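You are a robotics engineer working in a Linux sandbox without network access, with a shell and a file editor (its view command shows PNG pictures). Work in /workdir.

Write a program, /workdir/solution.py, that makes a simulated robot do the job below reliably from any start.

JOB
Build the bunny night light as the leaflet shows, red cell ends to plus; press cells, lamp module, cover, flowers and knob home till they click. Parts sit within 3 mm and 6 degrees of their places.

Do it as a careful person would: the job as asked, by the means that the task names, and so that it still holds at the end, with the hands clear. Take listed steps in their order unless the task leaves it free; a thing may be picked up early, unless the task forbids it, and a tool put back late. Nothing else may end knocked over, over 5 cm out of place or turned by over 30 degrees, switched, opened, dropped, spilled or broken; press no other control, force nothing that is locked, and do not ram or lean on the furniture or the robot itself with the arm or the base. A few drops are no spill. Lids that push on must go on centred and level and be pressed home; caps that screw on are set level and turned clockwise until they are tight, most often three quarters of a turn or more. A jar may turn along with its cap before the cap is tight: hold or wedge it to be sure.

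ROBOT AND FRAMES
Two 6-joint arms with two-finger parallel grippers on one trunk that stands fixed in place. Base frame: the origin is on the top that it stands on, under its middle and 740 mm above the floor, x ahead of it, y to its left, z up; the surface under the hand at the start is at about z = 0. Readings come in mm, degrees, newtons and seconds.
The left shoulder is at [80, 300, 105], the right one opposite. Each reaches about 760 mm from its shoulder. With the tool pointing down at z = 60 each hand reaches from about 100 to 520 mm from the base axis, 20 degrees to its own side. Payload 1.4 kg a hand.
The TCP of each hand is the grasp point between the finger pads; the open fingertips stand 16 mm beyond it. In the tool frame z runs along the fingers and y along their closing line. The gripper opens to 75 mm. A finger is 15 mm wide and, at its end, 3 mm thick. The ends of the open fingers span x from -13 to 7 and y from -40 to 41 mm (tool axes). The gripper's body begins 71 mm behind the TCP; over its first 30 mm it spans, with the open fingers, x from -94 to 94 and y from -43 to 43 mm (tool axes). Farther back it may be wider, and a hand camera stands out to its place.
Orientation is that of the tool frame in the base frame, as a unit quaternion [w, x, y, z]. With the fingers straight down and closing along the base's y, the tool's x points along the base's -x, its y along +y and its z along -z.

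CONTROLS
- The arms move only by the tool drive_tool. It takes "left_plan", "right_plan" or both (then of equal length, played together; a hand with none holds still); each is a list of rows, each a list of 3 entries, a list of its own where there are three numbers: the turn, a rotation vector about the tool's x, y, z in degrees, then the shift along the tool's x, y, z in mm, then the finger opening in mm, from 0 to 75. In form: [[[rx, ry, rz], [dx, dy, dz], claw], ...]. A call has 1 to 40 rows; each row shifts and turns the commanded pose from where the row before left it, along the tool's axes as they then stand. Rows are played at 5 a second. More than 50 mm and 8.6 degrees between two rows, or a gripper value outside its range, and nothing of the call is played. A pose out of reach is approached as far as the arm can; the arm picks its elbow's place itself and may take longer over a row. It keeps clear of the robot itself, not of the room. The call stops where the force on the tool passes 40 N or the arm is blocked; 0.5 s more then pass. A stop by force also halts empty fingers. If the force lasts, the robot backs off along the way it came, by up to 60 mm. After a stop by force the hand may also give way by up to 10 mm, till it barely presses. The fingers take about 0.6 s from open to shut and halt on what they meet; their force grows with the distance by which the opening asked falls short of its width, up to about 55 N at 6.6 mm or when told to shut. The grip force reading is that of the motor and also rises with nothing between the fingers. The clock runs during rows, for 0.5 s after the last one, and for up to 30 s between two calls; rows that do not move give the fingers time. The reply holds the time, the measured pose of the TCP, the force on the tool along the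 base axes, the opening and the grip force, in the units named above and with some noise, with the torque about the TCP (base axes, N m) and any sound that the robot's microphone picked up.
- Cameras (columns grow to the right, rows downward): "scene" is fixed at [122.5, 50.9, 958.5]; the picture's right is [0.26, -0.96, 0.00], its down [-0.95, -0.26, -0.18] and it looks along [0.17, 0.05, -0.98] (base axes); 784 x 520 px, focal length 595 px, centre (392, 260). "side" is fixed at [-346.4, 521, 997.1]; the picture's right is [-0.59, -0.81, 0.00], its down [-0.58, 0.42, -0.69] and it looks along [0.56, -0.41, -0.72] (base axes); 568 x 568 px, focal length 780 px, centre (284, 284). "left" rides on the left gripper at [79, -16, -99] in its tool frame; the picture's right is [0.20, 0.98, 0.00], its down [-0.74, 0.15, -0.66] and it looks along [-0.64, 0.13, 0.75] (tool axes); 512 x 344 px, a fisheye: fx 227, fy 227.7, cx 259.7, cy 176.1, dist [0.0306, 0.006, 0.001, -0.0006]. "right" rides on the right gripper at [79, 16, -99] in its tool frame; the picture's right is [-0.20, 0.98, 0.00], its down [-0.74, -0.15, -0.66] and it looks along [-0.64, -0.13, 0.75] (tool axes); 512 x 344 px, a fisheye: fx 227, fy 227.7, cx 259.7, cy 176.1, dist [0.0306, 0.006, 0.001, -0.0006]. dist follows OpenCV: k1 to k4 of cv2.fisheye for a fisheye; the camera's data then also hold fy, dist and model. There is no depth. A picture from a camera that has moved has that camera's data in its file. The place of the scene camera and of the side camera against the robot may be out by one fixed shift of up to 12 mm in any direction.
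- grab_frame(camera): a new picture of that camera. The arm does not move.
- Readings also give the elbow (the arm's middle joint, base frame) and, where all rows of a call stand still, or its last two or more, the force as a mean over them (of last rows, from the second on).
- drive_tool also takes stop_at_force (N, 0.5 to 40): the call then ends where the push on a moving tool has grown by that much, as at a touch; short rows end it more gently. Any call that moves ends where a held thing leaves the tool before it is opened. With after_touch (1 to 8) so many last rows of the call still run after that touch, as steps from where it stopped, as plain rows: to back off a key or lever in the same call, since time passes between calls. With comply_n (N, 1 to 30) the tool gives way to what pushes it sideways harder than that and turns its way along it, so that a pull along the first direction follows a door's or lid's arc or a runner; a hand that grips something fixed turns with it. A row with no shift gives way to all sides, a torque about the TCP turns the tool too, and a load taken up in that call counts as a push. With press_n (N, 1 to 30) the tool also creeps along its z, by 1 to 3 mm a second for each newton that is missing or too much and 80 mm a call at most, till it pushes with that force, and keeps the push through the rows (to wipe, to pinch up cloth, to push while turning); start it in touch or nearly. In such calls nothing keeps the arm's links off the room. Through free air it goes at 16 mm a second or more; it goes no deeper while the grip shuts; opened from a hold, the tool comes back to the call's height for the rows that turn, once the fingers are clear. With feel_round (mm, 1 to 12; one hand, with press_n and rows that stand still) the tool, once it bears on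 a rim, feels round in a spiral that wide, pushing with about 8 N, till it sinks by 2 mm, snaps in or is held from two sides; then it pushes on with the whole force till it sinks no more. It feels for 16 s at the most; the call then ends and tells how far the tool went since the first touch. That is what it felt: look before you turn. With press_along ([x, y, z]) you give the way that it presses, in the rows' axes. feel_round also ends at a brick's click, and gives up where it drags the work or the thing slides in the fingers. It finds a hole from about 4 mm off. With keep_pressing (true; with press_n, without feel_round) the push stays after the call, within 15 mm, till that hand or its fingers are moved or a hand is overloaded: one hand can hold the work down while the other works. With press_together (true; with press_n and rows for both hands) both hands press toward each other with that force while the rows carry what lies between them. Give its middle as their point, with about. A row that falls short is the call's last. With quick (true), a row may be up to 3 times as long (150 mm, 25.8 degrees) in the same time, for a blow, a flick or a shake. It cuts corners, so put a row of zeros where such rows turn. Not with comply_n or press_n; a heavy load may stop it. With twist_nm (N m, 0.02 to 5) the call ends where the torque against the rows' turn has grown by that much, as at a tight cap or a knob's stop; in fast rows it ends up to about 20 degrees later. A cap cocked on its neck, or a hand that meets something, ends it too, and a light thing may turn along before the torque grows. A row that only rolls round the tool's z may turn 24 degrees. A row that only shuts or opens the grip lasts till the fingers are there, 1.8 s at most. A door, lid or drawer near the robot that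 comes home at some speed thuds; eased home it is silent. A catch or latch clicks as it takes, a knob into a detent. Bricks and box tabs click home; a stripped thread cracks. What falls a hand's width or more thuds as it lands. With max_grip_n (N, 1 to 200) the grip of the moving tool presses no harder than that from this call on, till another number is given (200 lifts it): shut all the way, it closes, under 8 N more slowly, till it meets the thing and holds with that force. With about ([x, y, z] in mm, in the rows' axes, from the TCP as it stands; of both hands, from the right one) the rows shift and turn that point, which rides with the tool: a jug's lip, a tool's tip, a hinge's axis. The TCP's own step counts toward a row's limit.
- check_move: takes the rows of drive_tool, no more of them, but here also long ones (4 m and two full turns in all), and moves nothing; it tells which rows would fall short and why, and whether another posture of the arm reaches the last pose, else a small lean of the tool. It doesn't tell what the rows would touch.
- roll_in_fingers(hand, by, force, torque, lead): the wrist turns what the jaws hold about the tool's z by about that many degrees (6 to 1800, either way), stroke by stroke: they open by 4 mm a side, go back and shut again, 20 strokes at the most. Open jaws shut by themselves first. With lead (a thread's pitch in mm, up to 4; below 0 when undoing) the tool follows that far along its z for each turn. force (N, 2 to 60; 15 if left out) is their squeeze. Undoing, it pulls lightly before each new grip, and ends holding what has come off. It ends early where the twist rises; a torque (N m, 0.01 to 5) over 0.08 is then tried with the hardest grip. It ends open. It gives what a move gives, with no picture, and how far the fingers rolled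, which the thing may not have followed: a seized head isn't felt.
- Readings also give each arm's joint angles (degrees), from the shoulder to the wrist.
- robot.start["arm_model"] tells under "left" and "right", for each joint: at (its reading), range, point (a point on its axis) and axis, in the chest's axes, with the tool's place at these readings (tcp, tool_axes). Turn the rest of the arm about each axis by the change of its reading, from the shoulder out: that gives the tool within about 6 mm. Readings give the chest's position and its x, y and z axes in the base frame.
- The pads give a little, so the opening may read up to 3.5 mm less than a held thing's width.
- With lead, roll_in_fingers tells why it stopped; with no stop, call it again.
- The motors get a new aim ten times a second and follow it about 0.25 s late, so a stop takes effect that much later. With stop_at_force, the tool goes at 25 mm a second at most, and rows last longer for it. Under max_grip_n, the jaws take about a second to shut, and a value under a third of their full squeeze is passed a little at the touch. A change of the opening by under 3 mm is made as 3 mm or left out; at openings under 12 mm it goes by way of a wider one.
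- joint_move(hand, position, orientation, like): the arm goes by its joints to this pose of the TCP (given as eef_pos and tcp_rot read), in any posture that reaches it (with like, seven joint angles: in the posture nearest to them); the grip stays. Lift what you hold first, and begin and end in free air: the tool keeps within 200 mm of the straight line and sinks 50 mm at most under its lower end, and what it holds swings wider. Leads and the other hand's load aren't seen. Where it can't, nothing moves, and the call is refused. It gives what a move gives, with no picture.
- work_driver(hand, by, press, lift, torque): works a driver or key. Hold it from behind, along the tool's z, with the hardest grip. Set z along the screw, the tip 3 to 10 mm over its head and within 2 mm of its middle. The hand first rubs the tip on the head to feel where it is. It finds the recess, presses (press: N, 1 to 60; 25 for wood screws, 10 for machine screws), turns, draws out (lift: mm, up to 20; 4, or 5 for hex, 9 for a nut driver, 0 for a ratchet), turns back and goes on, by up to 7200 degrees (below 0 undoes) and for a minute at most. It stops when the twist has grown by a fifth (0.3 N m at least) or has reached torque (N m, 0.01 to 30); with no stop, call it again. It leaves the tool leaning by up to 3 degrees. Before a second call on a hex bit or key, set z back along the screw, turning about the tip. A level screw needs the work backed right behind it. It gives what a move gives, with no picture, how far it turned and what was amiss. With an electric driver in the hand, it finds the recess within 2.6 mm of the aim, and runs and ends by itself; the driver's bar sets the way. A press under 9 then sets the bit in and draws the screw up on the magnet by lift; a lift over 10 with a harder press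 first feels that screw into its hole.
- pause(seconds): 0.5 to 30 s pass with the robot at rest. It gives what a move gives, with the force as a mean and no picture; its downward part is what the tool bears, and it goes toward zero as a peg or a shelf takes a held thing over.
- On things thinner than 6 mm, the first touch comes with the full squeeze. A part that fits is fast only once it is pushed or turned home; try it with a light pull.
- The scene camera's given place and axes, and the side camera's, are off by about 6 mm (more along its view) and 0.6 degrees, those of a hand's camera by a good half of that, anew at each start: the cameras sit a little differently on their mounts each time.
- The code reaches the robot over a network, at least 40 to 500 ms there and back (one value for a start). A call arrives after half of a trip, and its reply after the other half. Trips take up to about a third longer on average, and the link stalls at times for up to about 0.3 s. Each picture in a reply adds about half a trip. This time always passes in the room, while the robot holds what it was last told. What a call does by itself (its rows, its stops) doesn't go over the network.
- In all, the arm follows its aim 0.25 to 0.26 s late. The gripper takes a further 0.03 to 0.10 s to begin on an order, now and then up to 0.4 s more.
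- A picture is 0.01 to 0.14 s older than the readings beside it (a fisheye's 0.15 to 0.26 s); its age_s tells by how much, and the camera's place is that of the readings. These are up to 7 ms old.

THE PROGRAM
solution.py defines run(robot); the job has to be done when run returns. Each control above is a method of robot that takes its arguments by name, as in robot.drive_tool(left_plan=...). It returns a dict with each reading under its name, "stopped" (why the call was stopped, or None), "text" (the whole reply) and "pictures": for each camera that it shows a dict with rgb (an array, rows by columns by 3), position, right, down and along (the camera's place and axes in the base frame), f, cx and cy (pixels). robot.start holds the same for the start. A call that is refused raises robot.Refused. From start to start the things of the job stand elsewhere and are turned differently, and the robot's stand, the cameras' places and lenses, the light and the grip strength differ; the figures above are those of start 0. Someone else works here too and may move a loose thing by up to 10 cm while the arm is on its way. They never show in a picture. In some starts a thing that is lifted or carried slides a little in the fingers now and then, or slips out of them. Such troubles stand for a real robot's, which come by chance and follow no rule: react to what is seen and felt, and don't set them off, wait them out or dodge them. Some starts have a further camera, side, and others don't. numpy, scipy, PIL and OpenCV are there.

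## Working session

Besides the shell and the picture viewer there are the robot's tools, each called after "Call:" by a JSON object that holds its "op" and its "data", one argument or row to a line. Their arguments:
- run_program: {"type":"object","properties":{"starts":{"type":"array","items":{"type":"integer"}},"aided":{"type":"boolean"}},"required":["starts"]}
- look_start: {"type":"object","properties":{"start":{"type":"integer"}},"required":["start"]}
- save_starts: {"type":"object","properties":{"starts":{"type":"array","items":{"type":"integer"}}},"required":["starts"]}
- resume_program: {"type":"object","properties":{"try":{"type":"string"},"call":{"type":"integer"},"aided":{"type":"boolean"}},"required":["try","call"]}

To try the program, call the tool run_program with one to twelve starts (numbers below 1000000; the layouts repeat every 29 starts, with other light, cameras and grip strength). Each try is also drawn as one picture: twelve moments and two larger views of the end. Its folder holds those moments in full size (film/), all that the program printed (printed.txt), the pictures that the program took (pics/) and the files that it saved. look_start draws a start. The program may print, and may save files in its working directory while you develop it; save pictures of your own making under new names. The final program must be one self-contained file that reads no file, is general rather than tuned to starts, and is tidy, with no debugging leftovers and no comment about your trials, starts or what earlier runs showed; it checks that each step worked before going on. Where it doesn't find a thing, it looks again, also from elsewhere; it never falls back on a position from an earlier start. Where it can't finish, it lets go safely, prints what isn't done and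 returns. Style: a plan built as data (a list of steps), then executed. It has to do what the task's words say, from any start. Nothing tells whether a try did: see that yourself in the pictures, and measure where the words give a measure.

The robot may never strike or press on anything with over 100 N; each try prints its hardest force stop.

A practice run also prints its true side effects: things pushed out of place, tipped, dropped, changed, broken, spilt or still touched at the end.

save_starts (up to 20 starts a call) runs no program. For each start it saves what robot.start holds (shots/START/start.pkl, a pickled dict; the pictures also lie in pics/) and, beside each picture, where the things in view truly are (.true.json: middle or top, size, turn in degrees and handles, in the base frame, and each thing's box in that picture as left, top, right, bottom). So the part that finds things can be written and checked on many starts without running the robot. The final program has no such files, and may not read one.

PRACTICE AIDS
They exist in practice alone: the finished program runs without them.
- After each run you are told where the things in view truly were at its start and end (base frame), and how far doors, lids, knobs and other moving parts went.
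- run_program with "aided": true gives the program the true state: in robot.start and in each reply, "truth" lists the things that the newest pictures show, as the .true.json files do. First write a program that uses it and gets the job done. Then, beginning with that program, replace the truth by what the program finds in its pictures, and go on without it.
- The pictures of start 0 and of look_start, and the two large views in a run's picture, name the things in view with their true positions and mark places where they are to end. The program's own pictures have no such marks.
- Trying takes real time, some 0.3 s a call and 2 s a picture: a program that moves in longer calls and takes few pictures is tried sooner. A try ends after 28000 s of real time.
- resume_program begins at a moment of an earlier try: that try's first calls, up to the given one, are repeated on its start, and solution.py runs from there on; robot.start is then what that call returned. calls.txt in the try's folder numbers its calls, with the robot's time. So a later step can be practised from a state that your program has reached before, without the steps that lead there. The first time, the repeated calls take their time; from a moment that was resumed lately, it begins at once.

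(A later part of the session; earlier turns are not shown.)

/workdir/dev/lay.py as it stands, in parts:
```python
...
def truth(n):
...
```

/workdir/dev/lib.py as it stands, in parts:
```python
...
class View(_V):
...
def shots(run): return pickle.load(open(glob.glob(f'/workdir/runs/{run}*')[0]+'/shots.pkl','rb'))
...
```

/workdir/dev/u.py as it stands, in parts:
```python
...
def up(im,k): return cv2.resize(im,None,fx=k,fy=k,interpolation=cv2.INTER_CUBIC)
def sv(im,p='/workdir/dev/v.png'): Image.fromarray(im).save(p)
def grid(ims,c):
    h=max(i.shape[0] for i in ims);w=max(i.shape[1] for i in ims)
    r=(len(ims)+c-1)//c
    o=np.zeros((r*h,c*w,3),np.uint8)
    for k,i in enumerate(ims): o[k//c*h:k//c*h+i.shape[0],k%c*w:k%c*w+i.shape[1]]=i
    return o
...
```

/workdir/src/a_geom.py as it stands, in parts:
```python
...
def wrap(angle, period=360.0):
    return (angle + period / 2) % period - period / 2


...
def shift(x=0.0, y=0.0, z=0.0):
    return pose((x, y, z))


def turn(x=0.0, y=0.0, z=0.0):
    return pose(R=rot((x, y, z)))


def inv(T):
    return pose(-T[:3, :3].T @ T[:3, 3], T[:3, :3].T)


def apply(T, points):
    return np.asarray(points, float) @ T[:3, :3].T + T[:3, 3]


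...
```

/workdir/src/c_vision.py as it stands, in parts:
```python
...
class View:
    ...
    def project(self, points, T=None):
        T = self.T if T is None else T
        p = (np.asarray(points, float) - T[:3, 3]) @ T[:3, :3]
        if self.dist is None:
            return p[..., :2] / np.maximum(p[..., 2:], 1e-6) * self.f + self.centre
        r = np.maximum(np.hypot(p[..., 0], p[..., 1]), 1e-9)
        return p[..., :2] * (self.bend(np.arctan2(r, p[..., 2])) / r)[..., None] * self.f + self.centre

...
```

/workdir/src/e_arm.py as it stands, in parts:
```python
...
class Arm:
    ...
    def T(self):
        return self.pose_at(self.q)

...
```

```bash
cd /workdir; cat runs/010*/printed.txt | cut -c1-230 | sed -n '18,200p' | grep -v -E '^[0-9]+ (above|at|shut|lifted|over base|near base)'
```

```text
9 hover jump [-0.5 -0.  -0.2 -0.  -0.   0.1] base0.81 mat0.00 tray0.99
  slide [ 0.1  0.3 -0.1  0.1 -0.3  0.7] 0.59 74 err [ 0.3 -0.4 19.1 -0.1 -0.  -0.1] [337.0, 29.0, 44.0] yaw -91.0 tilt 4 z [36.0, 51.0] | base [306.0, 31.0, 29.0] yaw -91.0 tilt 0 z [0.0, 58.0]
  peck [-0.2 -0.5 16.6] [-0.5  0.9  8.5] seen [-0.7  0.8  8.6  0.6 -0.2  0.2] [0.9, 0.8, 0.5] [336.0, 30.0, 34.0] yaw -91.0 tilt 4 z [26.0, 41.0]
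  F 0 [ 0.8 -0.1  5.8  0.5 -0.4 -0.1] [-2.1, -0.9, -0.8]
  F 3 [ 0.3  0.8  4.9  0.6 -0.3 -0.1] [0.2, 0.1, 3.6]
  F 6 [-0.   1.2  3.8  0.8 -0.4 -0.1] [-0.2, 1.4, 7.9]
  F 9 [-0.1  1.4  3.   0.7 -0.3  0.1] [0.3, 0.7, 8.2]
  !! 30 ['heard: snap']
  F 12 [ 0.2  0.8 -0.7  0.3  0.3 -0.1] [-0.7, -0.5, 10.1]
11 pressed jump [ 0.1  0.2  1.1 -0.  -0.3  0.1] base0.83 tray1.00
   [ 0.5  1.1  0.4  0.3 -0.   0.1] slide [-0.2  0.2 -0.1  0.1  0.1  0.7] [337.0, 30.0, 25.0] yaw -91.0 tilt 4 z [18.0, 33.0] | base [306.0, 30.0, 29.0] yaw -91.0 tilt 0 z [0.0, 58.0]
12 left jump [-0.7  1.1 -1.6  0.   0.1 -0. ] base0.75 mat0.02 tray0.99
   [337.0, 30.0, 25.0] yaw -91.0 tilt 4 z [18.0, 33.0]
plan (180, 0, 0) 13.431305237887102
13 over cell jump [-0.6 -0.4  1.9  0.1  0.1  0. ] base0.55 diffuser0.10 cell0.52 knob0.52 flower0.90 flower0.79 flower0.84 tray0.93
  miss [-0.  -0.1 -0.3 -0.1 -0.2 -0.1]
  width 13.0 54.8
  shifted [-0.2 -0.  -0.  -0.  -0.  -0. ] [343.0, -115.0, 16.0] yaw -86.0 tilt 0 z [9.0, 23.0]
  grip err [-0.1  0.2 -0.3 -0.3 -0.1 -0.2]
  slide [-0.1 -0.1 -0.  -0.   0.  -0.1] 0.58 73 13.0 [342.0, -116.0, 38.0] yaw -87.0 tilt 0 z [31.0, 46.0]
20 hover jump [-0.9  0.9 -0.1  0.1 -0.3  0.1] base0.71 mat0.09 tray1.00
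  slide [ 0.1 -0.2 -0.1 -0.1  0.1 -0.1] 0.62 73 err [ 0.5  1.2 18.9  0.3 -0.3  0.2] [275.0, 31.0, 42.0] yaw -91.0 tilt 1 z [35.0, 50.0] | base [306.0, 30.0, 29.0] yaw -91.0 tilt 0 z [0.0, 58.0]
  peck [ 0.2  0.  17.7] [-0.5  0.4  8.8] seen [-0.2  0.   8.3  0.2 -0.4 -0. ] [0.7, -0.9, -0.2] [275.0, 30.0, 32.0] yaw -91.0 tilt 0 z [25.0, 39.0]
  F 0 [-0.2  0.6  6.3  0.4 -0.3 -0. ] [-1.3, -0.9, 0.4]
  F 3 [ 0.   0.7  5.   0.3 -0.2 -0. ] [-0.6, -0.2, 4.4]
  F 6 [ 0.1  0.6  4.5  0.4 -0.1 -0. ] [-0.6, -0.2, 6.2]
  !! 63 ['heard: snap']
  F 9 [-0.7  1.3  0.2  0.3  0.1  0.1] [-0.1, 0.4, 9.0]
22 pressed jump [ 0.5 -0.8  0.8 -0.  -0.3 -0.1] base0.70 tray0.99
   [-0.1  0.5  1.1  0.2 -0.2  0. ] slide [-0.1 -0.  -0.1  0.  -0.1  0.4] [275.0, 31.0, 25.0] yaw -91.0 tilt 0 z [18.0, 32.0] | base [306.0, 30.0, 29.0] yaw -91.0 tilt 0 z [0.0, 58.0]
23 left jump [-0.3  0.8 -1.4 -0.1  0.  -0.1] base0.64 mat0.37 tray0.99
   [275.0, 31.0, 25.0] yaw -91.0 tilt 0 z [18.0, 32.0]
plan (45, 0, 0) 12.88811685439002
24 over lamp jump [-2.1 -1.   2.4 -0.  -0.6  0.2] diffuser0.35 lamp0.91 knob0.67 flower0.73 flower0.92 flower0.75 tray1.00
  miss [-0.3 -0.3 -0.   0.   0.  -0. ]
  width 14.3 55.0
  shifted [ 0.  -0.3 -0.  -0.  -0.  -0.4] [318.0, -211.0, 25.0] yaw -87.0 tilt 0 z [2.0, 48.0]
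  grip err [ 0.1 -0.2  0.3  0.1 -0.1  0.4]
  slide [ 0.  -0.1 -0.   0.2 -0.   0.1] 0.72 93 14.3 [317.0, -212.0, 50.0] yaw -87.0 tilt 1 z [27.0, 73.0]
31 hover jump [ 0.5 -0.3  0.  -0.2 -0.2 -0. ] base0.78 cover1.00 mat1.00 tray0.92
  slide [ 0.1  0.  -0.1  0.1 -0.1  0.4] 0.71 90 err [ 0.4  0.3 12.1 -0.1 -0.  -0.2] [306.0, 31.0, 53.0] yaw -90.0 tilt 0 z [30.0, 75.0] | base [306.0, 30.0, 29.0] yaw -91.0 tilt 0 z [0.0, 58.0]
  peck [0.7 0.4 9.1] [1.  1.7 6. ] seen [ 0.4  2.1  6.2  0.5 -0.6  0.1] [0.1, -0.6, 1.5] [306.0, 33.0, 47.0] yaw -90.0 tilt 1 z [24.0, 70.0]
  peck [0.1 0.4 9.8] [0.  0.4 5.4] seen [ 0.3 -0.5  5.4  0.  -0.3  0.2] [-0.7, -1.7, 0.9] [306.0, 31.0, 46.0] yaw -90.0 tilt 0 z [23.0, 69.0]
  peck [-0.5 -0.4  9.2] [1.5 1.6 6.6] seen [ 0.7  1.9  6.3  0.6 -0.4  0.3] [-0.4, -0.1, 0.4] [306.0, 33.0, 47.0] yaw -90.0 tilt 1 z [24.0, 70.0]
  peck [-0.4 -0.   9.7] [0.4 2.8 6.3] seen [ 0.8  2.6  6.3  0.7 -0.5  0. ] [1.0, 0.4, 2.7] [306.0, 33.0, 47.0] yaw -90.0 tilt 1 z [24.0, 70.0]
  F 0 [ 0.6  2.4  6.2  0.8 -0.4  0.2] [0.0, -0.4, 0.6]
  F 3 [ 1.1  2.1  5.7  0.8 -0.5 -0.1] [-0.3, 0.0, 3.5]
  F 6 [ 0.9  1.9  5.2  0.6 -0.3  0. ] [-0.2, -1.0, 6.0]
  F 9 [ 1.4  1.1  4.7  0.7 -0.2 -0.1] [-0.6, -1.5, 8.2]
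  F 12 [ 1.4  1.1  4.4  0.6 -0.1 -0.1] [0.3, -0.6, 12.6]
  F 16 [ 1.3  0.8  4.1  0.5 -0.2  0. ] [-0.2, -1.4, 14.8]
  F 20 [ 0.1  1.2  3.5  0.5 -0.2  0.2] [0.3, -2.9, 19.6]
  F 24 [-0.3 -0.8  1.7  0.2  0.1  0. ] [1.5, -0.2, 23.2]
36 pressed jump [ 0.8  2.9  4.3  0.7 -0.2 -0. ] base0.79 cover1.00 mat0.99 tray0.70
   [ 0.7  2.4  6.   0.9 -0.2 -0.1] slide [-0.1  0.  -0.1  0.3 -0.3  0.2] [306.0, 33.0, 47.0] yaw -90.0 tilt 1 z [24.0, 70.0] | base [306.0, 31.0, 29.0] yaw -91.0 tilt 0 z [0.0, 58.0]
37 left jump [-0.6 -1.8 -3.6 -0.6  0.   0. ] base0.71 cover0.98 mat1.00 tray0.99
   [310.0, 26.0, 45.0] yaw -92.0 tilt 17 z [18.0, 71.0]
plan (150, 0, 0) 14.319925480670236
38 over cover jump [-0.8  2.  -1.2  0.9  0.1 -0.2] cover0.77 mat0.90
  miss [ 0.2  0.8  0.7  0.2 -0.2  0.1]
  width 39.2 54.4
  shifted [-0.1 -0.3  0.  -0.  -0.1 -0.1] [381.0, 246.0, 32.0] yaw -89.0 tilt 0 z [9.0, 55.0]
  grip err [ 1.1 -0.1  0.4  0.1  0.2  0.3]
  slide [-0.1 -0.  -0.   0.2 -0.1 -0. ] 0.76 403 39.2 [380.0, 246.0, 54.0] yaw -89.0 tilt 1 z [30.0, 78.0]
45 hover jump [-0.2  0.2 -0.1  0.   0.   0.2] flower0.63 mat0.48 tray0.86
  slide [-0.6  0.2  0.4  0.1 -0.3 -0.2] 0.75 412 err [-0.6 -1.4 38.9 -0.   0.1  0.2] [308.0, 30.0, 75.0] yaw -91.0 tilt 0 z [51.0, 98.0] | base [306.0, 31.0, 29.0] yaw -91.0 tilt 0 z [0.0, 58.0]
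  peck [-0.7  1.  38.4] [  8.8 -21.8  20.4] seen [  9.  -20.8  20.2  -5.2  -2.4  -0. ] [1.5, -2.3, 2.4] [316.0, 13.0, 57.0] yaw -91.0 tilt 6 z [24.0, 89.0]
  peck [-0.9 -1.1 38.2] [-0.1 -2.9  7.1] seen [-0.3  0.3  6.6 -0.6 -0.  -0.1] [0.7, -0.5, 0.8] [308.0, 32.0, 43.0] yaw -91.0 tilt 1 z [19.0, 67.0]
  F 0 [-1.8 -0.3  5.4 -0.5  0.  -0.1] [-0.4, 0.1, -1.5]
  F 3 [-1.9 -0.7  2.2 -0.4  0.5  0.1] [0.6, 1.0, 1.9]
  F 6 [-2.2 -0.7  1.7 -0.5  0.2 -0.1] [-0.5, -0.1, 4.2]
  F 9 [-3.2 -1.2  1.2 -0.2  0.5 -0.2] [0.6, 0.0, 6.5]
  F 12 [-2.8 -0.9  0.7 -0.1  0.5 -0.1] [0.0, 0.7, 10.3]
  F 16 [-3.7 -0.4 -0.  -0.1  0.7 -0.1] [-0.9, 0.0, 13.6]
  F 20 [-3.7  0.1 -0.8 -0.1  0.7 -0.1] [-0.8, 0.7, 16.8]
  F 24 [-4.7  0.3 -1.6  0.1  1.  -0.2] [0.5, 0.1, 21.3]
48 pressed jump [ 0.3 -1.7  0.5 -0.1  0.  -0.2] mat0.46 tray0.87
   [-4.4 -1.5 -1.1 -0.   1.  -0.4] slide [ 0.1  0.2  0.2  0.1  0.7 -0.1] [307.0, 31.0, 39.0] yaw -91.0 tilt 1 z [14.0, 64.0] | base [306.0, 31.0, 29.0] yaw -91.0 tilt 0 z [0.0, 58.0]
49 left jump [ 1.6  1.5 -2.   0.8 -0.4  0.1] base0.66 flower0.73 mat0.76 tray0.74
   [306.0, 31.0, 39.0] yaw -91.0 tilt 1 z [15.0, 63.0]
plan (180, 10, 0) 12.502675011667122
50 over flower jump [-0.6 -1.1 -0.3 -0.1 -0.2  0.4] base0.47 knob0.38 flower0.63 flower0.75 tray1.00
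  miss [ 0.8 -0.8 -0.1  0.   0.  -0.2]
  width 20.9 54.7
  shifted [ 0. -0. -0.  0.  0. -0.] [451.0, -103.0, 16.0] yaw -86.0 tilt 0 z [3.0, 29.0]
  grip err [-0.8  0.4 -0.   0.1 -0.  -0.1]
  slide [ 0.1 -0.3  0.   0.   0.1 -0.1] 0.42 86 20.9 [450.0, -104.0, 40.0] yaw -86.0 tilt 1 z [27.0, 53.0]
57 hover jump [-0.8 -0.2 -0.1  0.1 -0.   0.1] base0.82 mat0.82
  slide [ 0.  -0.2 -0.  -0.2 -0.2  0. ] 0.11 87 err [-0.6 -0.3 11.   0.1  0.  -0. ] [270.0, 84.0, 64.0] yaw -90.0 tilt 1 z [51.0, 78.0] | base [306.0, 31.0, 29.0] yaw -91.0 tilt 0 z [0.0, 58.0]
  peck [0.1 0.1 8.2] [0.5 0.8 5.9] seen [ 0.6  0.3  6.2  0.6 -0.2  0. ] [-1.2, -2.6, 0.2] [271.0, 85.0, 59.0] yaw -90.0 tilt 1 z [46.0, 73.0]
  peck [-0.   0.2  9.6] [-0.5  0.8  5.4] seen [-0.2  0.3  4.9  0.6 -0.4  0.1] [-0.2, -2.8, 1.1] [271.0, 85.0, 58.0] yaw -90.0 tilt 1 z [45.0, 72.0]
  peck [ 0.4 -0.3  8.7] [0.1 0.3 6.3] seen [-0.1 -0.2  6.6  0.5 -0.4  0.1] [0.2, 0.0, 3.0] [271.0, 85.0, 59.0] yaw -90.0 tilt 1 z [46.0, 73.0]
  peck [ 0.5  2.6 11. ] [0.4 1.  6.6] seen [ 0.   0.   6.5  0.7 -0.3  0.4] [-1.5, -2.0, 1.7] [271.0, 85.0, 59.0] yaw -90.0 tilt 1 z [46.0, 73.0]
  F 0 [ 0.2  0.   7.   0.6 -0.3  0. ] [-0.2, -1.6, 0.6]
  F 3 [-0.7  0.6  5.7  0.7 -0.4  0.1] [-0.8, -1.2, 3.6]
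  F 6 [ 0.1  0.3  4.4  0.1 -0.3  0. ] [-0.5, -1.0, 4.8]
  F 9 [ 0.2  0.   3.4  0.2 -0.4  0.1] [-0.2, -2.4, 7.8]
  !! 218 ['heard: snap']
  F 12 [-0.6  0.5 -0.  -0.3 -0.2  0.2] [-0.2, -1.6, 11.0]
62 pressed jump [ 0.5 -0.4  0.5  0.4 -0.   0.1] base0.82 mat0.88
   [-0.1  0.2  0.5  0.1 -0.2  0.3] slide [ 0.  -0.2 -0.  -0.1  0.  -0. ] [271.0, 86.0, 53.0] yaw -90.0 tilt 1 z [40.0, 67.0] | base [306.0, 32.0, 29.0] yaw -91.0 tilt 0 z [0.0, 58.0]
63 left jump [-0.3 -0.3 -1.  -0.3  0.1 -0. ] base0.71 mat0.88
   [271.0, 85.0, 54.0] yaw -90.0 tilt 1 z [41.0, 68.0]
plan (180, 0, 240) 9.152161328153326
64 over flower jump [-0.9 -0.   0.2  0.2 -0.1  0. ] base0.49 diffuser0.65 knob0.48 flower0.77 flower0.71 tray1.00
  miss [-0.  -0.1  0.1  0.1 -0.   0. ]
  width 20.9 54.4
  shifted [-0.  0.  0. -0. -0. -0.] [453.0, -158.0, 16.0] yaw -87.0 tilt 0 z [3.0, 29.0]
  grip err [-0.2 -0.   0.1 -0.   0.1  0. ]
  slide [ 0.3  0.1  0.1  0.4 -0.  -0.2] 0.49 82 20.9 [452.0, -159.0, 38.0] yaw -87.0 tilt 1 z [25.0, 52.0]
71 hover jump [-0.2  0.1 -0.4 -0.1 -0.2  0.1] base0.68 mat0.99 tray0.94
  slide [ 0.2  0.2  0.   0.1 -0.1  0.1] 0.73 78 err [ 0.2  0.   8.7 -0.2 -0.1  0.1] [263.0, 52.0, 62.0] yaw 149.0 tilt 1 z [48.0, 75.0] | base [306.0, 32.0, 29.0] yaw -91.0 tilt 0 z [0.0, 58.0]
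  peck [ 0.1 -0.4  9. ] [-1.1  0.7  5.9] seen [-0.1  0.   5.9  0.8 -0.4  0.1] [0.3, 0.1, 2.9] [263.0, 52.0, 59.0] yaw 149.0 tilt 1 z [45.0, 72.0]
  peck [ 0.3 -0.6  8.5] [0.2 0.5 5.9] seen [0.1 0.1 5.8 0.8 0.1 0.2] [2.1, 1.9, 3.6] [263.0, 52.0, 59.0] yaw 149.0 tilt 1 z [45.0, 72.0]
  peck [0.  0.1 8.1] [-0.4  0.8  5.9] seen [ 0.   0.1  5.7  0.7 -0.1  0.1] [1.1, 0.5, 3.7] [263.0, 52.0, 59.0] yaw 149.0 tilt 1 z [45.0, 72.0]
  peck [ 1.1 -0.5  9.9] [0.4 0.  6.1] seen [ 0.1  0.1  5.7  0.7 -0.1  0.1] [0.0, -1.1, -0.3] [263.0, 52.0, 59.0] yaw 149.0 tilt 1 z [45.0, 72.0]
  F 0 [-0.3  0.2  5.6  0.8 -0.   0.1] [0.3, -0.7, 2.3]
  F 3 [-0.4  0.7  4.8  0.7  0.   0. ] [0.0, -0.6, 2.7]
  F 6 [-0.1  0.2  1.5  0.3 -0.   0.1] [0.6, 0.8, 5.8]
  !! 271 ['heard: snap']
  F 9 [-0.1  0.1 -0.7 -0.  -0.   0.2] [-0.2, -0.7, 7.4]
76 pressed jump [ 0.1  0.1  1.   0.2  0.1 -0.2] base0.60 mat1.00 tray1.00
   [0.  0.2 0.3 0.2 0.1 0. ] slide [ 0.2  0.1  0.   0.2 -0.6 -0.3] [263.0, 53.0, 53.0] yaw 149.0 tilt 0 z [40.0, 67.0] | base [306.0, 32.0, 29.0] yaw -91.0 tilt 0 z [0.0, 58.0]
77 left jump [ 0.1  0.2 -0.9 -0.1 -0.2  0.1] base0.77 mat1.00 tray0.75
   [263.0, 52.0, 54.0] yaw 149.0 tilt 0 z [41.0, 67.0]
plan (0, 0, 240) 12.402018993562507
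78 over flower jump [-0.  -1.8  1.4 -0.1 -0.3  0.1] diffuser0.56 knob0.41 flower0.86 tray1.00
  miss [-0.1  0.2  0.2  0.1 -0.1 -0.1]
  width 20.9 55.1
  shifted [-0.1  0.2  0.  -0.   0.   0.3] [457.0, -213.0, 16.0] yaw -87.0 tilt 0 z [3.0, 29.0]
  grip err [-0.3 -0.   0.3  0.1 -0.1 -0.3]
  slide [ 0.   0.  -0.1 -0.1 -0.2 -0.2] 0.8 79 20.9 [455.0, -213.0, 38.0] yaw -87.0 tilt 1 z [25.0, 51.0]
85 hover jump [ 0.3  0.1 -0.   0.  -0.2  0.1] base0.66 mat0.96 tray0.97
  slide [ 0.1  0.1  0.  -0.  -0.1 -0.2] 0.44 82 err [ 0.1 -0.6 10.7 -0.  -0.1  0.2] [262.0, 19.0, 64.0] yaw 149.0 tilt 0 z [51.0, 78.0] | base [306.0, 32.0, 29.0] yaw -91.0 tilt 0 z [0.0, 58.0]
  peck [ 0.2  0.9 10. ] [ 0.8 -0.4  5.2] seen [ 0.4 -0.3  5.5  0.1 -0.5  0.2] [-0.9, -0.4, 1.1] [262.0, 18.0, 59.0] yaw 149.0 tilt 1 z [46.0, 73.0]
  peck [0.3 0.1 8.7] [0.  0.9 5.4] seen [ 0.3  0.   5.2  0.4 -0.4 -0.2] [-0.4, 0.0, 3.0] [262.0, 19.0, 59.0] yaw 149.0 tilt 1 z [46.0, 72.0]
  peck [0.  0.  9.5] [0.3 0.1 5.8] seen [ 0.1  0.3  5.7  0.4 -0.7  0.2] [0.3, -0.2, 3.5] [262.0, 19.0, 59.0] yaw 149.0 tilt 1 z [46.0, 73.0]
  peck [ 0.3 -0.1  9.2] [ 0.3 -0.4  5.3] seen [ 0.3 -0.2  5.3  0.2 -0.6 -0.2] [0.1, -0.7, 2.3] [262.0, 19.0, 59.0] yaw 149.0 tilt 1 z [46.0, 73.0]
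  F 0 [ 0.9 -0.4  5.3  0.3 -0.5 -0.2] [0.2, -0.7, 3.6]
  F 3 [ 0.8 -0.5  3.9  0.3 -0.4 -0.1] [0.2, 0.8, 4.7]
  F 6 [ 0.8 -0.5  2.6  0.2 -0.3 -0.1] [0.1, 0.8, 5.5]
  !! 326 ['heard: snap']
  F 9 [-0.5 -0.8 -1.2 -0.2 -0.1 -0.1] [-0.2, -0.7, 7.4]
90 pressed jump [ 0.7  0.4  0.6  0.1 -0.1  0. ] base0.67 mat0.96 tray0.97
   [ 0.3 -0.2 -0.6 -0.1 -0.2 -0.1] slide [ 0.   0.  -0.   0.1 -0.1 -0.2] [262.0, 19.0, 53.0] yaw 149.0 tilt 0 z [40.0, 67.0] | base [306.0, 32.0, 29.0] yaw -91.0 tilt 0 z [0.0, 58.0]
91 left jump [-1.4 -0.2 -1.3 -0.1  0.1  0. ] base0.66 mat0.88 tray1.00
   [262.0, 20.0, 54.0] yaw 148.0 tilt 0 z [41.0, 67.0]
```

View /workdir/runs/010_start0/film.png

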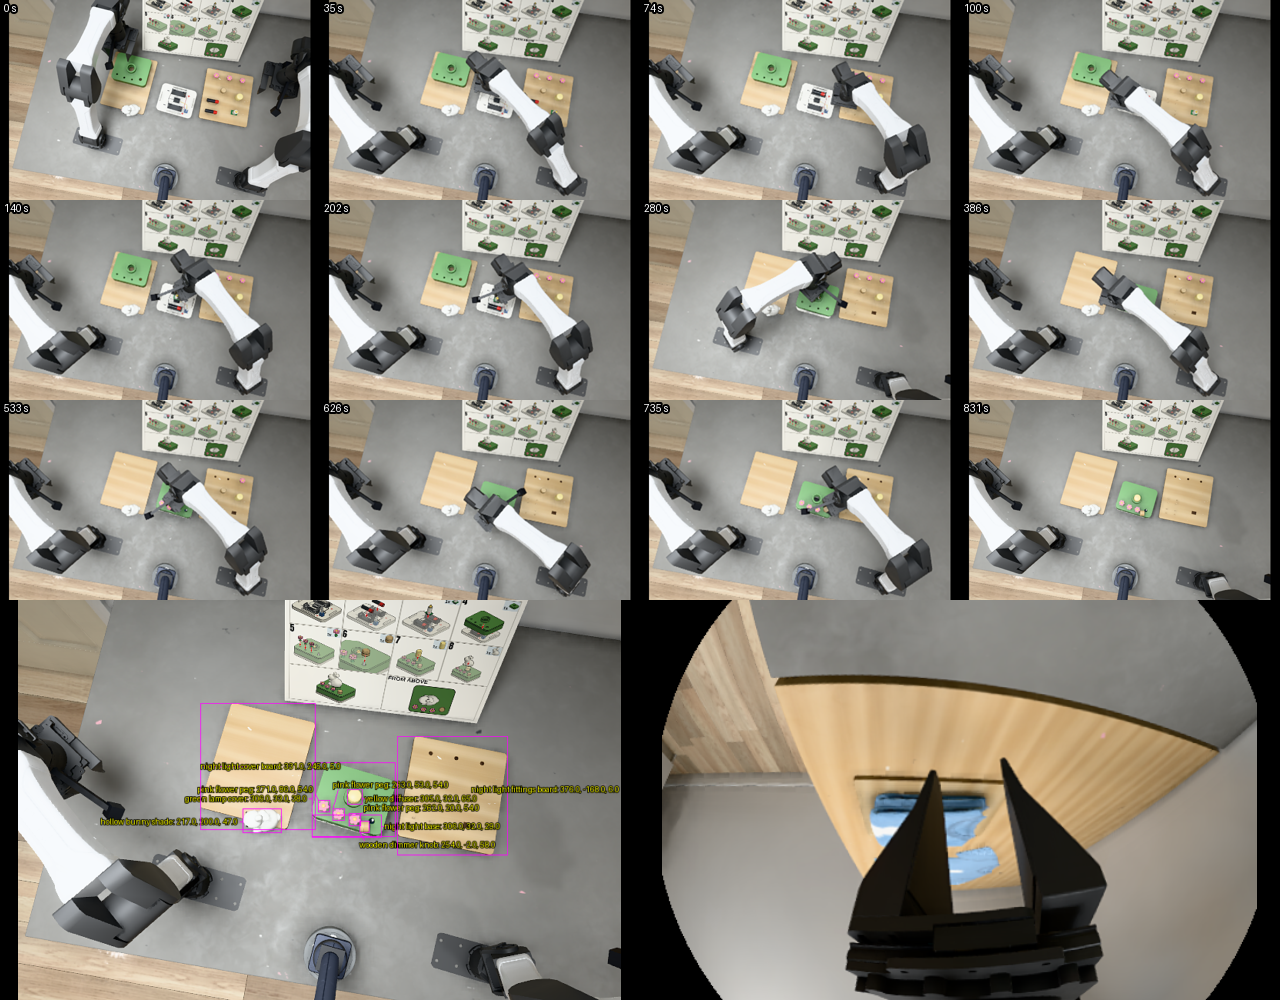

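```bash
cd /workdir && cat runs/010*/printed.txt | cut -c1-230 | sed -n '/over knob/,/over diffuser/p'; grep -E 'over (base|cell|lamp)|near base' runs/010*/printed.txt | cut -c1-100 | head -14; ls -la --time-style=full-iso runs/*/ | grep -E 'runs|solution|printed|film.png'; for d in runs/*; do tail -1 $d/calls.txt; done; ls -la --time-style=full-iso runs/010*/pics | sed -n '4,8p;$p'
```

```text
92 over knob jump [ 0.2 -1.1  1.3  0.  -0.4  0.2] diffuser0.54 knob0.79 tray1.00
93 above jump [ 0.3 -1.2 -0.   0.  -0.1 -0.1] diffuser0.35 knob0.65 tray1.00
94 at jump [-0.2 -0.2 -0.1  0.1 -0.1 -0. ] diffuser0.31 knob0.73 tray1.00
  miss [-0.5 -0.3 -0.8  0.   0.2 -0.2]
  width 20.9 54.8
95 shut jump [ 0. -0. -0. -0. -0.  0.] diffuser0.29 knob0.79 tray1.00
  shifted [-0.4 -0.6  0.   0.  -0.  -0. ] [396.0, -147.0, 18.0] yaw -86.0 tilt 0 z [9.0, 26.0]
  grip err [-0.4 -0.  -0.7 -0.1 -0.1 -0.2]
96 lifted jump [ 0.4  0.3  0.   0.  -0.1  0.1] diffuser0.51 tray1.00
  slide [ 0.3 -0.4  0.1 -0.6 -0.4 -0.1] 0.38 29 20.9 [395.0, -148.0, 41.0] yaw -86.0 tilt 1 z [32.0, 49.0]
97 over base jump [-1.  -0.1  0.6 -0.1  0.1  0. ] base0.77 mat1.00 tray1.00
98 near base jump [-0.5  0.6 -0.1 -0.  -0.   0. ] base0.77 mat1.00 tray0.94
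99 hover jump [ 0.4 -0.4  0.2  0.  -0.2  0. ] base0.69 tray0.89
  slide [ 0.1 -0.1  0.1 -0.2 -0.5 -0. ] 0.6 35 err [ 1.2 -0.8 12.8 -0.  -0.1 -0.1] [271.0, -14.0, 69.0] yaw -91.0 tilt 0 z [60.0, 78.0] | base [306.0, 32.0, 29.0] yaw -91.0 tilt 0 z [0.0, 58.0]
  peck [ 0.9  0.4 12.5] [1.4 1.7 9.6] seen [ 1.5  1.2  9.7  1.3 -0.8  0. ] [0.2, -0.5, 2.7] [271.0, -13.0, 66.0] yaw -91.0 tilt 1 z [57.0, 75.0]
  peck [-0.3 -0.5 11.9] [0.  1.2 9.5] seen [ 0.3  0.8  9.5  0.5 -0.4 -0. ] [-1.2, -0.8, 1.6] [270.0, -13.0, 66.0] yaw -91.0 tilt 1 z [57.0, 75.0]
  peck [-0.3 -0.2 11.7] [0.9 0.8 9.4] seen [ 0.6  0.8  9.3  0.7 -0.2  0.1] [0.4, -0.1, 1.9] [271.0, -13.0, 66.0] yaw -91.0 tilt 0 z [57.0, 75.0]
  peck [ 0.   0.8 12.2] [1.2 1.  9.1] seen [ 0.4  1.5  9.3  0.9 -0.3  0.5] [-0.4, -1.1, 1.2] [270.0, -12.0, 66.0] yaw -90.0 tilt 1 z [57.0, 75.0]
  F 0 [ 0.6  1.5  9.2  1.1 -0.4  0.1] [-1.1, -1.1, 2.2]
  F 3 [-0.6  2.1  8.7  0.7 -0.   0.5] [-0.6, -1.0, 5.4]
  F 6 [ 0.4  1.4  8.5  0.9 -0.3  0.2] [1.8, -0.2, 9.8]
  F 9 [-0.   1.6  8.1  0.8 -0.2  0.2] [-0.4, -0.9, 12.1]
  F 12 [ 0.2  1.3  7.9  0.8 -0.4  0.3] [-0.7, -0.5, 12.8]
  F 16 [-0.   1.4  7.4  0.9 -0.2  0.1] [-0.2, -1.3, 18.4]
  F 20 [-0.1  1.1  7.   0.8 -0.2  0.2] [-0.1, -1.4, 21.6]
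  F 24 [-0.5 -1.   3.8  0.2  0.4 -0.1] [-0.5, -0.8, 24.0]
104 pressed jump [ 1.6  1.5  1.7  0.  -0.  -0.3] base0.42 tray0.81
   [ 1.2  0.6  5.4  0.2  0.4 -0.3] slide [ 0.3 -0.1  0.4 -0.3 -0.7 -0. ] [270.0, -12.0, 66.0] yaw -91.0 tilt 0 z [57.0, 75.0] | base [306.0, 32.0, 29.0] yaw -91.0 tilt 0 z [0.0, 58.0]
105 left jump [-0.7 -1.3 -0.9 -0.2  0.1  0.1] base0.71 mat0.98 tray0.92
   [254.0, -2.0, 58.0] yaw -168.0 tilt 90 z [44.0, 71.0]
plan (0, 0, 30) 7.890463811141544
106 over diffuser jump [ 1.3 -2.1  2.2  0.1 -0.3  0. ] diffuser0.46 tray1.00
2 over cell jump [-3.3 -0.9  0.3 -0.   0.1 -0.5] base0.55 diffuser0.25 cell0.63 cell0.70 lamp0.95 kn
7 over base jump [ 0.1 -0.1 -3.5 -0.2  0.2 -0. ] base0.83 mat0.07 tray0.96
8 near base jump [-0.2  0.2 -0.5 -0.  -0.  -0. ] base0.81 mat0.05 tray1.00
13 over cell jump [-0.6 -0.4  1.9  0.1  0.1  0. ] base0.55 diffuser0.10 cell0.52 knob0.52 flower0.90
18 over base jump [ 0.1  0.6 -0.6 -0.3 -0.  -0.2] base0.74 mat0.47 tray0.99
19 near base jump [-0.1  0.2 -0.8 -0.  -0.2 -0. ] base0.72 mat0.35 tray0.99
24 over lamp jump [-2.1 -1.   2.4 -0.  -0.6  0.2] diffuser0.35 lamp0.91 knob0.67 flower0.73 flower0.
29 over base jump [ 0.2 -0.  -1.3 -0.4 -0.1  0.1] base0.85 cover0.97 mat0.99 tray0.95
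30 near base jump [-1.   0.5 -0.2 -0.2 -0.   0.1] base0.79 cover1.00 mat1.00 tray0.96
43 over base jump [-0.   6.9 -0.7  1.1  0.   0.9] base0.08 flower0.55 mat0.39 tray0.82
44 near base jump [-0.2  2.5  0.5  0.2 -0.  -0.6] base1.00 flower0.79 mat0.30 tray0.74
55 over base jump [-1.7 -0.5 -2.  -0.   0.1 -0.1] base0.82 mat0.86
56 near base jump [-0.2 -0.2 -0.9  0.   0.2 -0.1] base0.91 mat0.89
69 over base jump [-0.2 -0.7 -0.2  0.1  0.   0.1] base0.68 mat0.99 tray0.71
runs/003_start0/:
-rw-r--r--  1 agent agent 1147080 1970-01-01 00:00:00.000000000 +0000 film.png
-rw-r--r--  1 agent agent    6553 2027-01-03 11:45:30.606473517 +0000 printed.txt
-rw-r--r--  1 agent agent    1668 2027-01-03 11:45:13.269352228 +0000 solution.py
runs/004_start0/:
-rw-r--r--  1 agent agent  1624065 1970-01-01 00:00:00.000000000 +0000 film.png
-rw-r--r--  1 agent agent     8206 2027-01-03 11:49:09.180145567 +0000 printed.txt
-rw-r--r--  1 agent agent     3313 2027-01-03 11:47:12.624785084 +0000 solution.py
runs/005_start0/:
-rw-r--r--  1 agent agent  1613422 1970-01-01 00:00:00.000000000 +0000 film.png
-rw-r--r--  1 agent agent     1461 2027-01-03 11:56:30.922497651 +0000 printed.txt
-rw-r--r--  1 agent agent    11620 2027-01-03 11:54:59.803591598 +0000 solution.py
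runs/005_start12/:
-rw-r--r--  1 agent agent  1457753 1970-01-01 00:00:00.000000000 +0000 film.png
-rw-r--r--  1 agent agent     1452 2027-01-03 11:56:35.586497821 +0000 printed.txt
-rw-r--r--  1 agent agent    11620 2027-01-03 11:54:59.809849788 +0000 solution.py
runs/005_start9/:
-rw-r--r--  1 agent agent  1507906 1970-01-01 00:00:00.000000000 +0000 film.png
-rw-r--r--  1 agent agent     1456 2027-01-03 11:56:25.090497437 +0000 printed.txt
-rw-r--r--  1 agent agent    11620 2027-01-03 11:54:59.930150120 +0000 solution.py
runs/006_start0/:
-rw-r--r--  1 agent agent  1622581 1970-01-01 00:00:00.000000000 +0000 film.png
-rw-r--r--  1 agent agent      770 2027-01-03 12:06:43.663116665 +0000 printed.txt
-rw-r--r--  1 agent agent    10730 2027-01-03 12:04:49.653292180 +0000 solution.py
runs/007_start0/:
-rw-r--r--  1 agent agent  1625439 1970-01-01 00:00:00.000000000 +0000 film.png
-rw-r--r--  1 agent agent     2271 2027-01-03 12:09:56.618928154 +0000 printed.txt
-rw-r--r--  1 agent agent    11023 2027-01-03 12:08:18.558364758 +0000 solution.py
runs/008_start0/:
-rw-r--r--  1 agent agent 1514765 1970-01-01 00:00:00.000000000 +0000 film.png
-rw-r--r--  1 agent agent    3558 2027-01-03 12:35:25.992662296 +0000 printed.txt
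-rw-r--r--  1 agent agent   14180 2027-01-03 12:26:33.271833488 +0000 solution.py
runs/009_start0/:
-rw-r--r--  1 agent agent  1614093 1970-01-01 00:00:00.000000000 +0000 film.png
-rw-r--r--  1 agent agent     7146 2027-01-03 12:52:30.590620444 +0000 printed.txt
-rw-r--r--  1 agent agent    46818 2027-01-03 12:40:56.075339091 +0000 solution.py
runs/010_start0/:
-rw-r--r--  1 agent agent  1540013 1970-01-01 00:00:00.000000000 +0000 film.png
-rw-r--r--  1 agent agent    21239 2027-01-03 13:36:28.366716852 +0000 printed.txt
-rw-r--r--  1 agent agent    47708 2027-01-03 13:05:11.468582753 +0000 solution.py
15 11.3 s grab_frame
92 110.7 s grab_frame
144 252.7 s drive_tool
144 255.0 s drive_tool
144 237.5 s drive_tool
106 98.2 s grab_frame
55 73.8 s drive_tool
248 452.4 s joint_move
150 294.8 s grab_frame
422 830.7 s drive_tool
-rw-r--r-- 1 agent agent    270 1970-01-01 00:00:00.000000000 +0000 000_left.json
-rw-r--r-- 1 agent agent 226268 1970-01-01 00:00:00.000000000 +0000 000_left.png
-rw-r--r-- 1 agent agent    270 1970-01-01 00:00:00.000000000 +0000 000_right.json
-rw-r--r-- 1 agent agent 271420 1970-01-01 00:00:00.000000000 +0000 000_right.png
-rw-r--r-- 1 agent agent    193 1970-01-01 00:00:00.000000000 +0000 000_scene.json
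-rw-r--r-- 1 agent agent 285534 1970-01-01 00:00:00.000000000 +0000 475_right.png
```

```bash
cd /workdir && ls runs/010*/pics | wc -l; ls runs/010*/pics | grep png | tr '\n' ' ' | cut -c1-700; echo; grep -c grab runs/0*/calls.txt; head -30 runs/010*/calls.txt; ls -la runs/010*/
```

```text
238
000_left.png 000_right.png 000_scene.png 000_side.png 004_right.png 007_right.png 009_right.png 012_right.png 014_right.png 017_right.png 022_right.png 029_right.png 033_right.png 040_right.png 045_right.png 048_right.png 050_right.png 053_right.png 055_right.png 057_right.png 060_right.png 065_right.png 072_right.png 076_right.png 082_right.png 087_right.png 090_right.png 092_right.png 094_right.png 097_right.png 099_right.png 102_right.png 105_right.png 111_right.png 119_right.png 125_right.png 132_right.png 138_right.png 148_right.png 153_right.png 157_left.png 159_left.png 162_left.png 164_left.png 167_left.png 169_left.png 175_left.png 180_left.png 187_left.png 195_left.png 205_left.png

runs/003_start0/calls.txt:8
runs/004_start0/calls.txt:25
runs/005_start0/calls.txt:49
runs/005_start12/calls.txt:49
runs/005_start9/calls.txt:49
runs/006_start0/calls.txt:19
runs/007_start0/calls.txt:18
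runs/008_start0/calls.txt:0
runs/009_start0/calls.txt:38
runs/010_start0/calls.txt:115
1 5.1 s drive_tool
2 9.8 s drive_tool
3 9.9 s grab_frame
4 13.0 s drive_tool
5 13.2 s grab_frame
6 16.2 s drive_tool
7 16.4 s grab_frame
8 18.2 s drive_tool
9 18.4 s grab_frame
10 20.6 s drive_tool
11 20.8 s grab_frame
12 24.1 s drive_tool
13 24.2 s grab_frame
14 27.2 s drive_tool
15 29.7 s drive_tool
16 32.1 s drive_tool
17 32.3 s grab_frame
18 35.1 s drive_tool
19 37.6 s drive_tool
20 40.1 s drive_tool
21 42.6 s drive_tool
22 42.7 s grab_frame
23 45.5 s drive_tool
24 48.5 s drive_tool
25 48.6 s grab_frame
26 50.8 s drive_tool
27 52.9 s drive_tool
28 55.0 s drive_tool
29 57.0 s drive_tool
30 59.0 s drive_tool
total 62508
drwxr-xr-x  4 agent agent     4096 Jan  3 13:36 .
drwxr-xr-x 12 agent agent     4096 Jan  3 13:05 ..
-rw-r--r--  1 agent agent     9539 Jan  1  1970 calls.txt
drwxr-xr-x  2 agent agent     4096 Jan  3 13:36 film
-rw-r--r--  1 agent agent  1540013 Jan  1  1970 film.png
drwxr-xr-x  2 agent agent    12288 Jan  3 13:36 pics
-rw-r--r--  1 agent agent    21239 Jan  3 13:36 printed.txt
-rw-r--r--  1 agent agent 62352216 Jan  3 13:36 shots.pkl
-rw-r--r--  1 agent agent    47708 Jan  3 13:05 solution.py
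```

```bash
cd /workdir/dev && df -h /workdir | tail -1; cat fit2.py | head -40; python - <<'E'
from lib import *
S=shots('004')
print(type(S),list(S.keys()) if isinstance(S,dict) else len(S))
E
```

```text
/dev/vda        252G  1.9G   80G   3% /
from fit1 import *
G=(85,150,75);HOLE=(25,40,20);BORE=(35,75,28)
def make(P):
    globals().update(P)
    o={}
    o['board']=[(slab(bx,by,br,0,9),WOOD)]
    o['cover']=[(slab(hx,hy,cr,0,h),G),(rod(ro,h,ht),G),(rod(ri,ht,ht+.05),BORE)]+[(rod(r,h,h+.05,x,y,16),HOLE) for x,y,r in((x1,y1,fr),(x2,y2,fr),(x3,y3,fr),(x4,y4,kr))]
    return o
P=dict(bx=95,by=120,br=8,hx=74,hy=59,cr=15,h=34,ro=19,ri=13.7,ht=46,x1=-48,y1=-34,x2=-16,y2=-42,x3=16,y3=-42,x4=48,y4=-34,fr=3,kr=4.5)
KEY={'green lamp cover':'cover','night light cover board':'board'}
if __name__=='__main__':
    S=shots('004_start0');sh={k:Shape(s) for k,s in make(P).items()}
    kb=[]
    for t in truth(0):
        if t['name'] in KEY:
            k=KEY[t['name']];z={'cell':16,'board':0}.get(k,9)
            kb.append((k,Body(sh[k],shift(*t['centre'][:2],z)@turn(z=t['yaw']),[.5,.5,.01,.01,.01,1 ])))
    B=[b for k,b in kb];V=[]
    for i in range(9):
        v=View(S[f'c{i}']['pic'],[6,6,6,3,3,3]);gs=[b.give for b in B]
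        for b in B:b.give=None
        best=None
        for d in ([0,0,0],[2,0,0],[-2,0,0],[0,2,0],[0,-2,0],[3,3,0],[-3,3,0],[3,-3,0],[-3,-3,0]):
            v.T=v.prior@turn(*d);fit([v],B,(14,14,10,8,5,3,2));sc=np.mean([b.seen for b in B if b.edges>10])
            if best is None or sc>best[0]:best=(sc,v.T)
        v.T=best[1];print(i,best[0],gap(v.prior,v.T));V.append(v)
        for b,g in zip(B,gs):b.give=g
    paramfit(make,P,[k for k in P if k not in('bx','by','hx','ht')],[(V[:7],kb,[])],iters=4,reach=5)
    paramfit(make,P,[k for k in P if k not in('bx','by','hx')],[(V[:7],kb,[])],iters=5,reach=2)
    for k,b in kb:print(k,apply(inv(kb[-1][1].T),b.T[:3,3]),round(yaw_of(b.T),1),round(b.seen,2))
    pickle.dump((P,[v.T for v in V],[b.T for b in B]),open('fit2.pkl','wb'))
    sv(grid([overlay(V[i],B,3,(140,0,400,210)) for i in(1,2,3,4)],2))
<class 'dict'> ['b0', 'b1', 'b2', 'b3', 'b4', 'b5', 'b6', 'b7', 'f0', 'f1', 'f2', 'f3', 'f4', 'f5', 'f6', 'f7', 'c0', 'c1', 'c2', 'c3', 'c4', 'c5', 'c6', 'c7', 'c8']
```

```bash
cd /workdir/dev && python - <<'E'
from lib import *
from lay import truth
S=shots('004');P,VT,BT=pickle.load(open('fit2.pkl','rb'))
x=truth(0)['shade'][0];print(x)
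ims=[]
for i in range(3,9):
    v=View(S[f'c{i}']['pic']);v.T=VT[i];c=v.project(np.array(x['centre'])).astype(int)
    im=np.pad(S[f'c{i}']['pic']['rgb'],((100,100),(100,100),(0,0)))
    ims.append(up(im[c[1]+30:c[1]+170,c[0]+30:c[0]+170],3)[::-1,::-1]);print(v.T[:3,3])
sv(grid(ims,3))
for n in range(29):
    t=truth(n);print(n,{k:t['shade'][0][k] for k in('centre','yaw','tilt','foot_top_z')} if 'shade' in t else None, [round(a) for a in (apply(inv(shift(*t['coverboard'][0]['centre'])@turn(z=t['coverboard'][0]['yaw'])),t['shade'][0]['centre']))] if 'shade' in t and 'coverboard' in t else '',round(wrap(t['shade'][0]['yaw']-t['coverboard'][0]['yaw'])) if 'shade' in t and 'coverboard' in t else '')
E
```

```text
{'name': 'hollow bunny shade', 'centre': [217.0, 200.0, 47.0], 'size': [75.0, 45.0, 77.0], 'yaw': -71.0, 'tilt': 0, 'foot_top_z': [9.0, 86.0]}
[370.49 165.05 187.64]Traceback (most recent call last):
  File "<stdin>", line 9, in <module>
  File "/workdir/dev/u.py", line 4, in up
    def up(im,k): return cv2.resize(im,None,fx=k,fy=k,interpolation=cv2.INTER_CUBIC)
                         ~~~~~~~~~~^^^^^^^^^^^^^^^^^^^^^^^^^^^^^^^^^^^^^^^^^^^^^^^^^
cv2.error: OpenCV(4.12.0) /io/opencv/modules/imgproc/src/resize.cpp:4208: error: (-215:Assertion failed) !ssize.empty() in function 'resize'
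```

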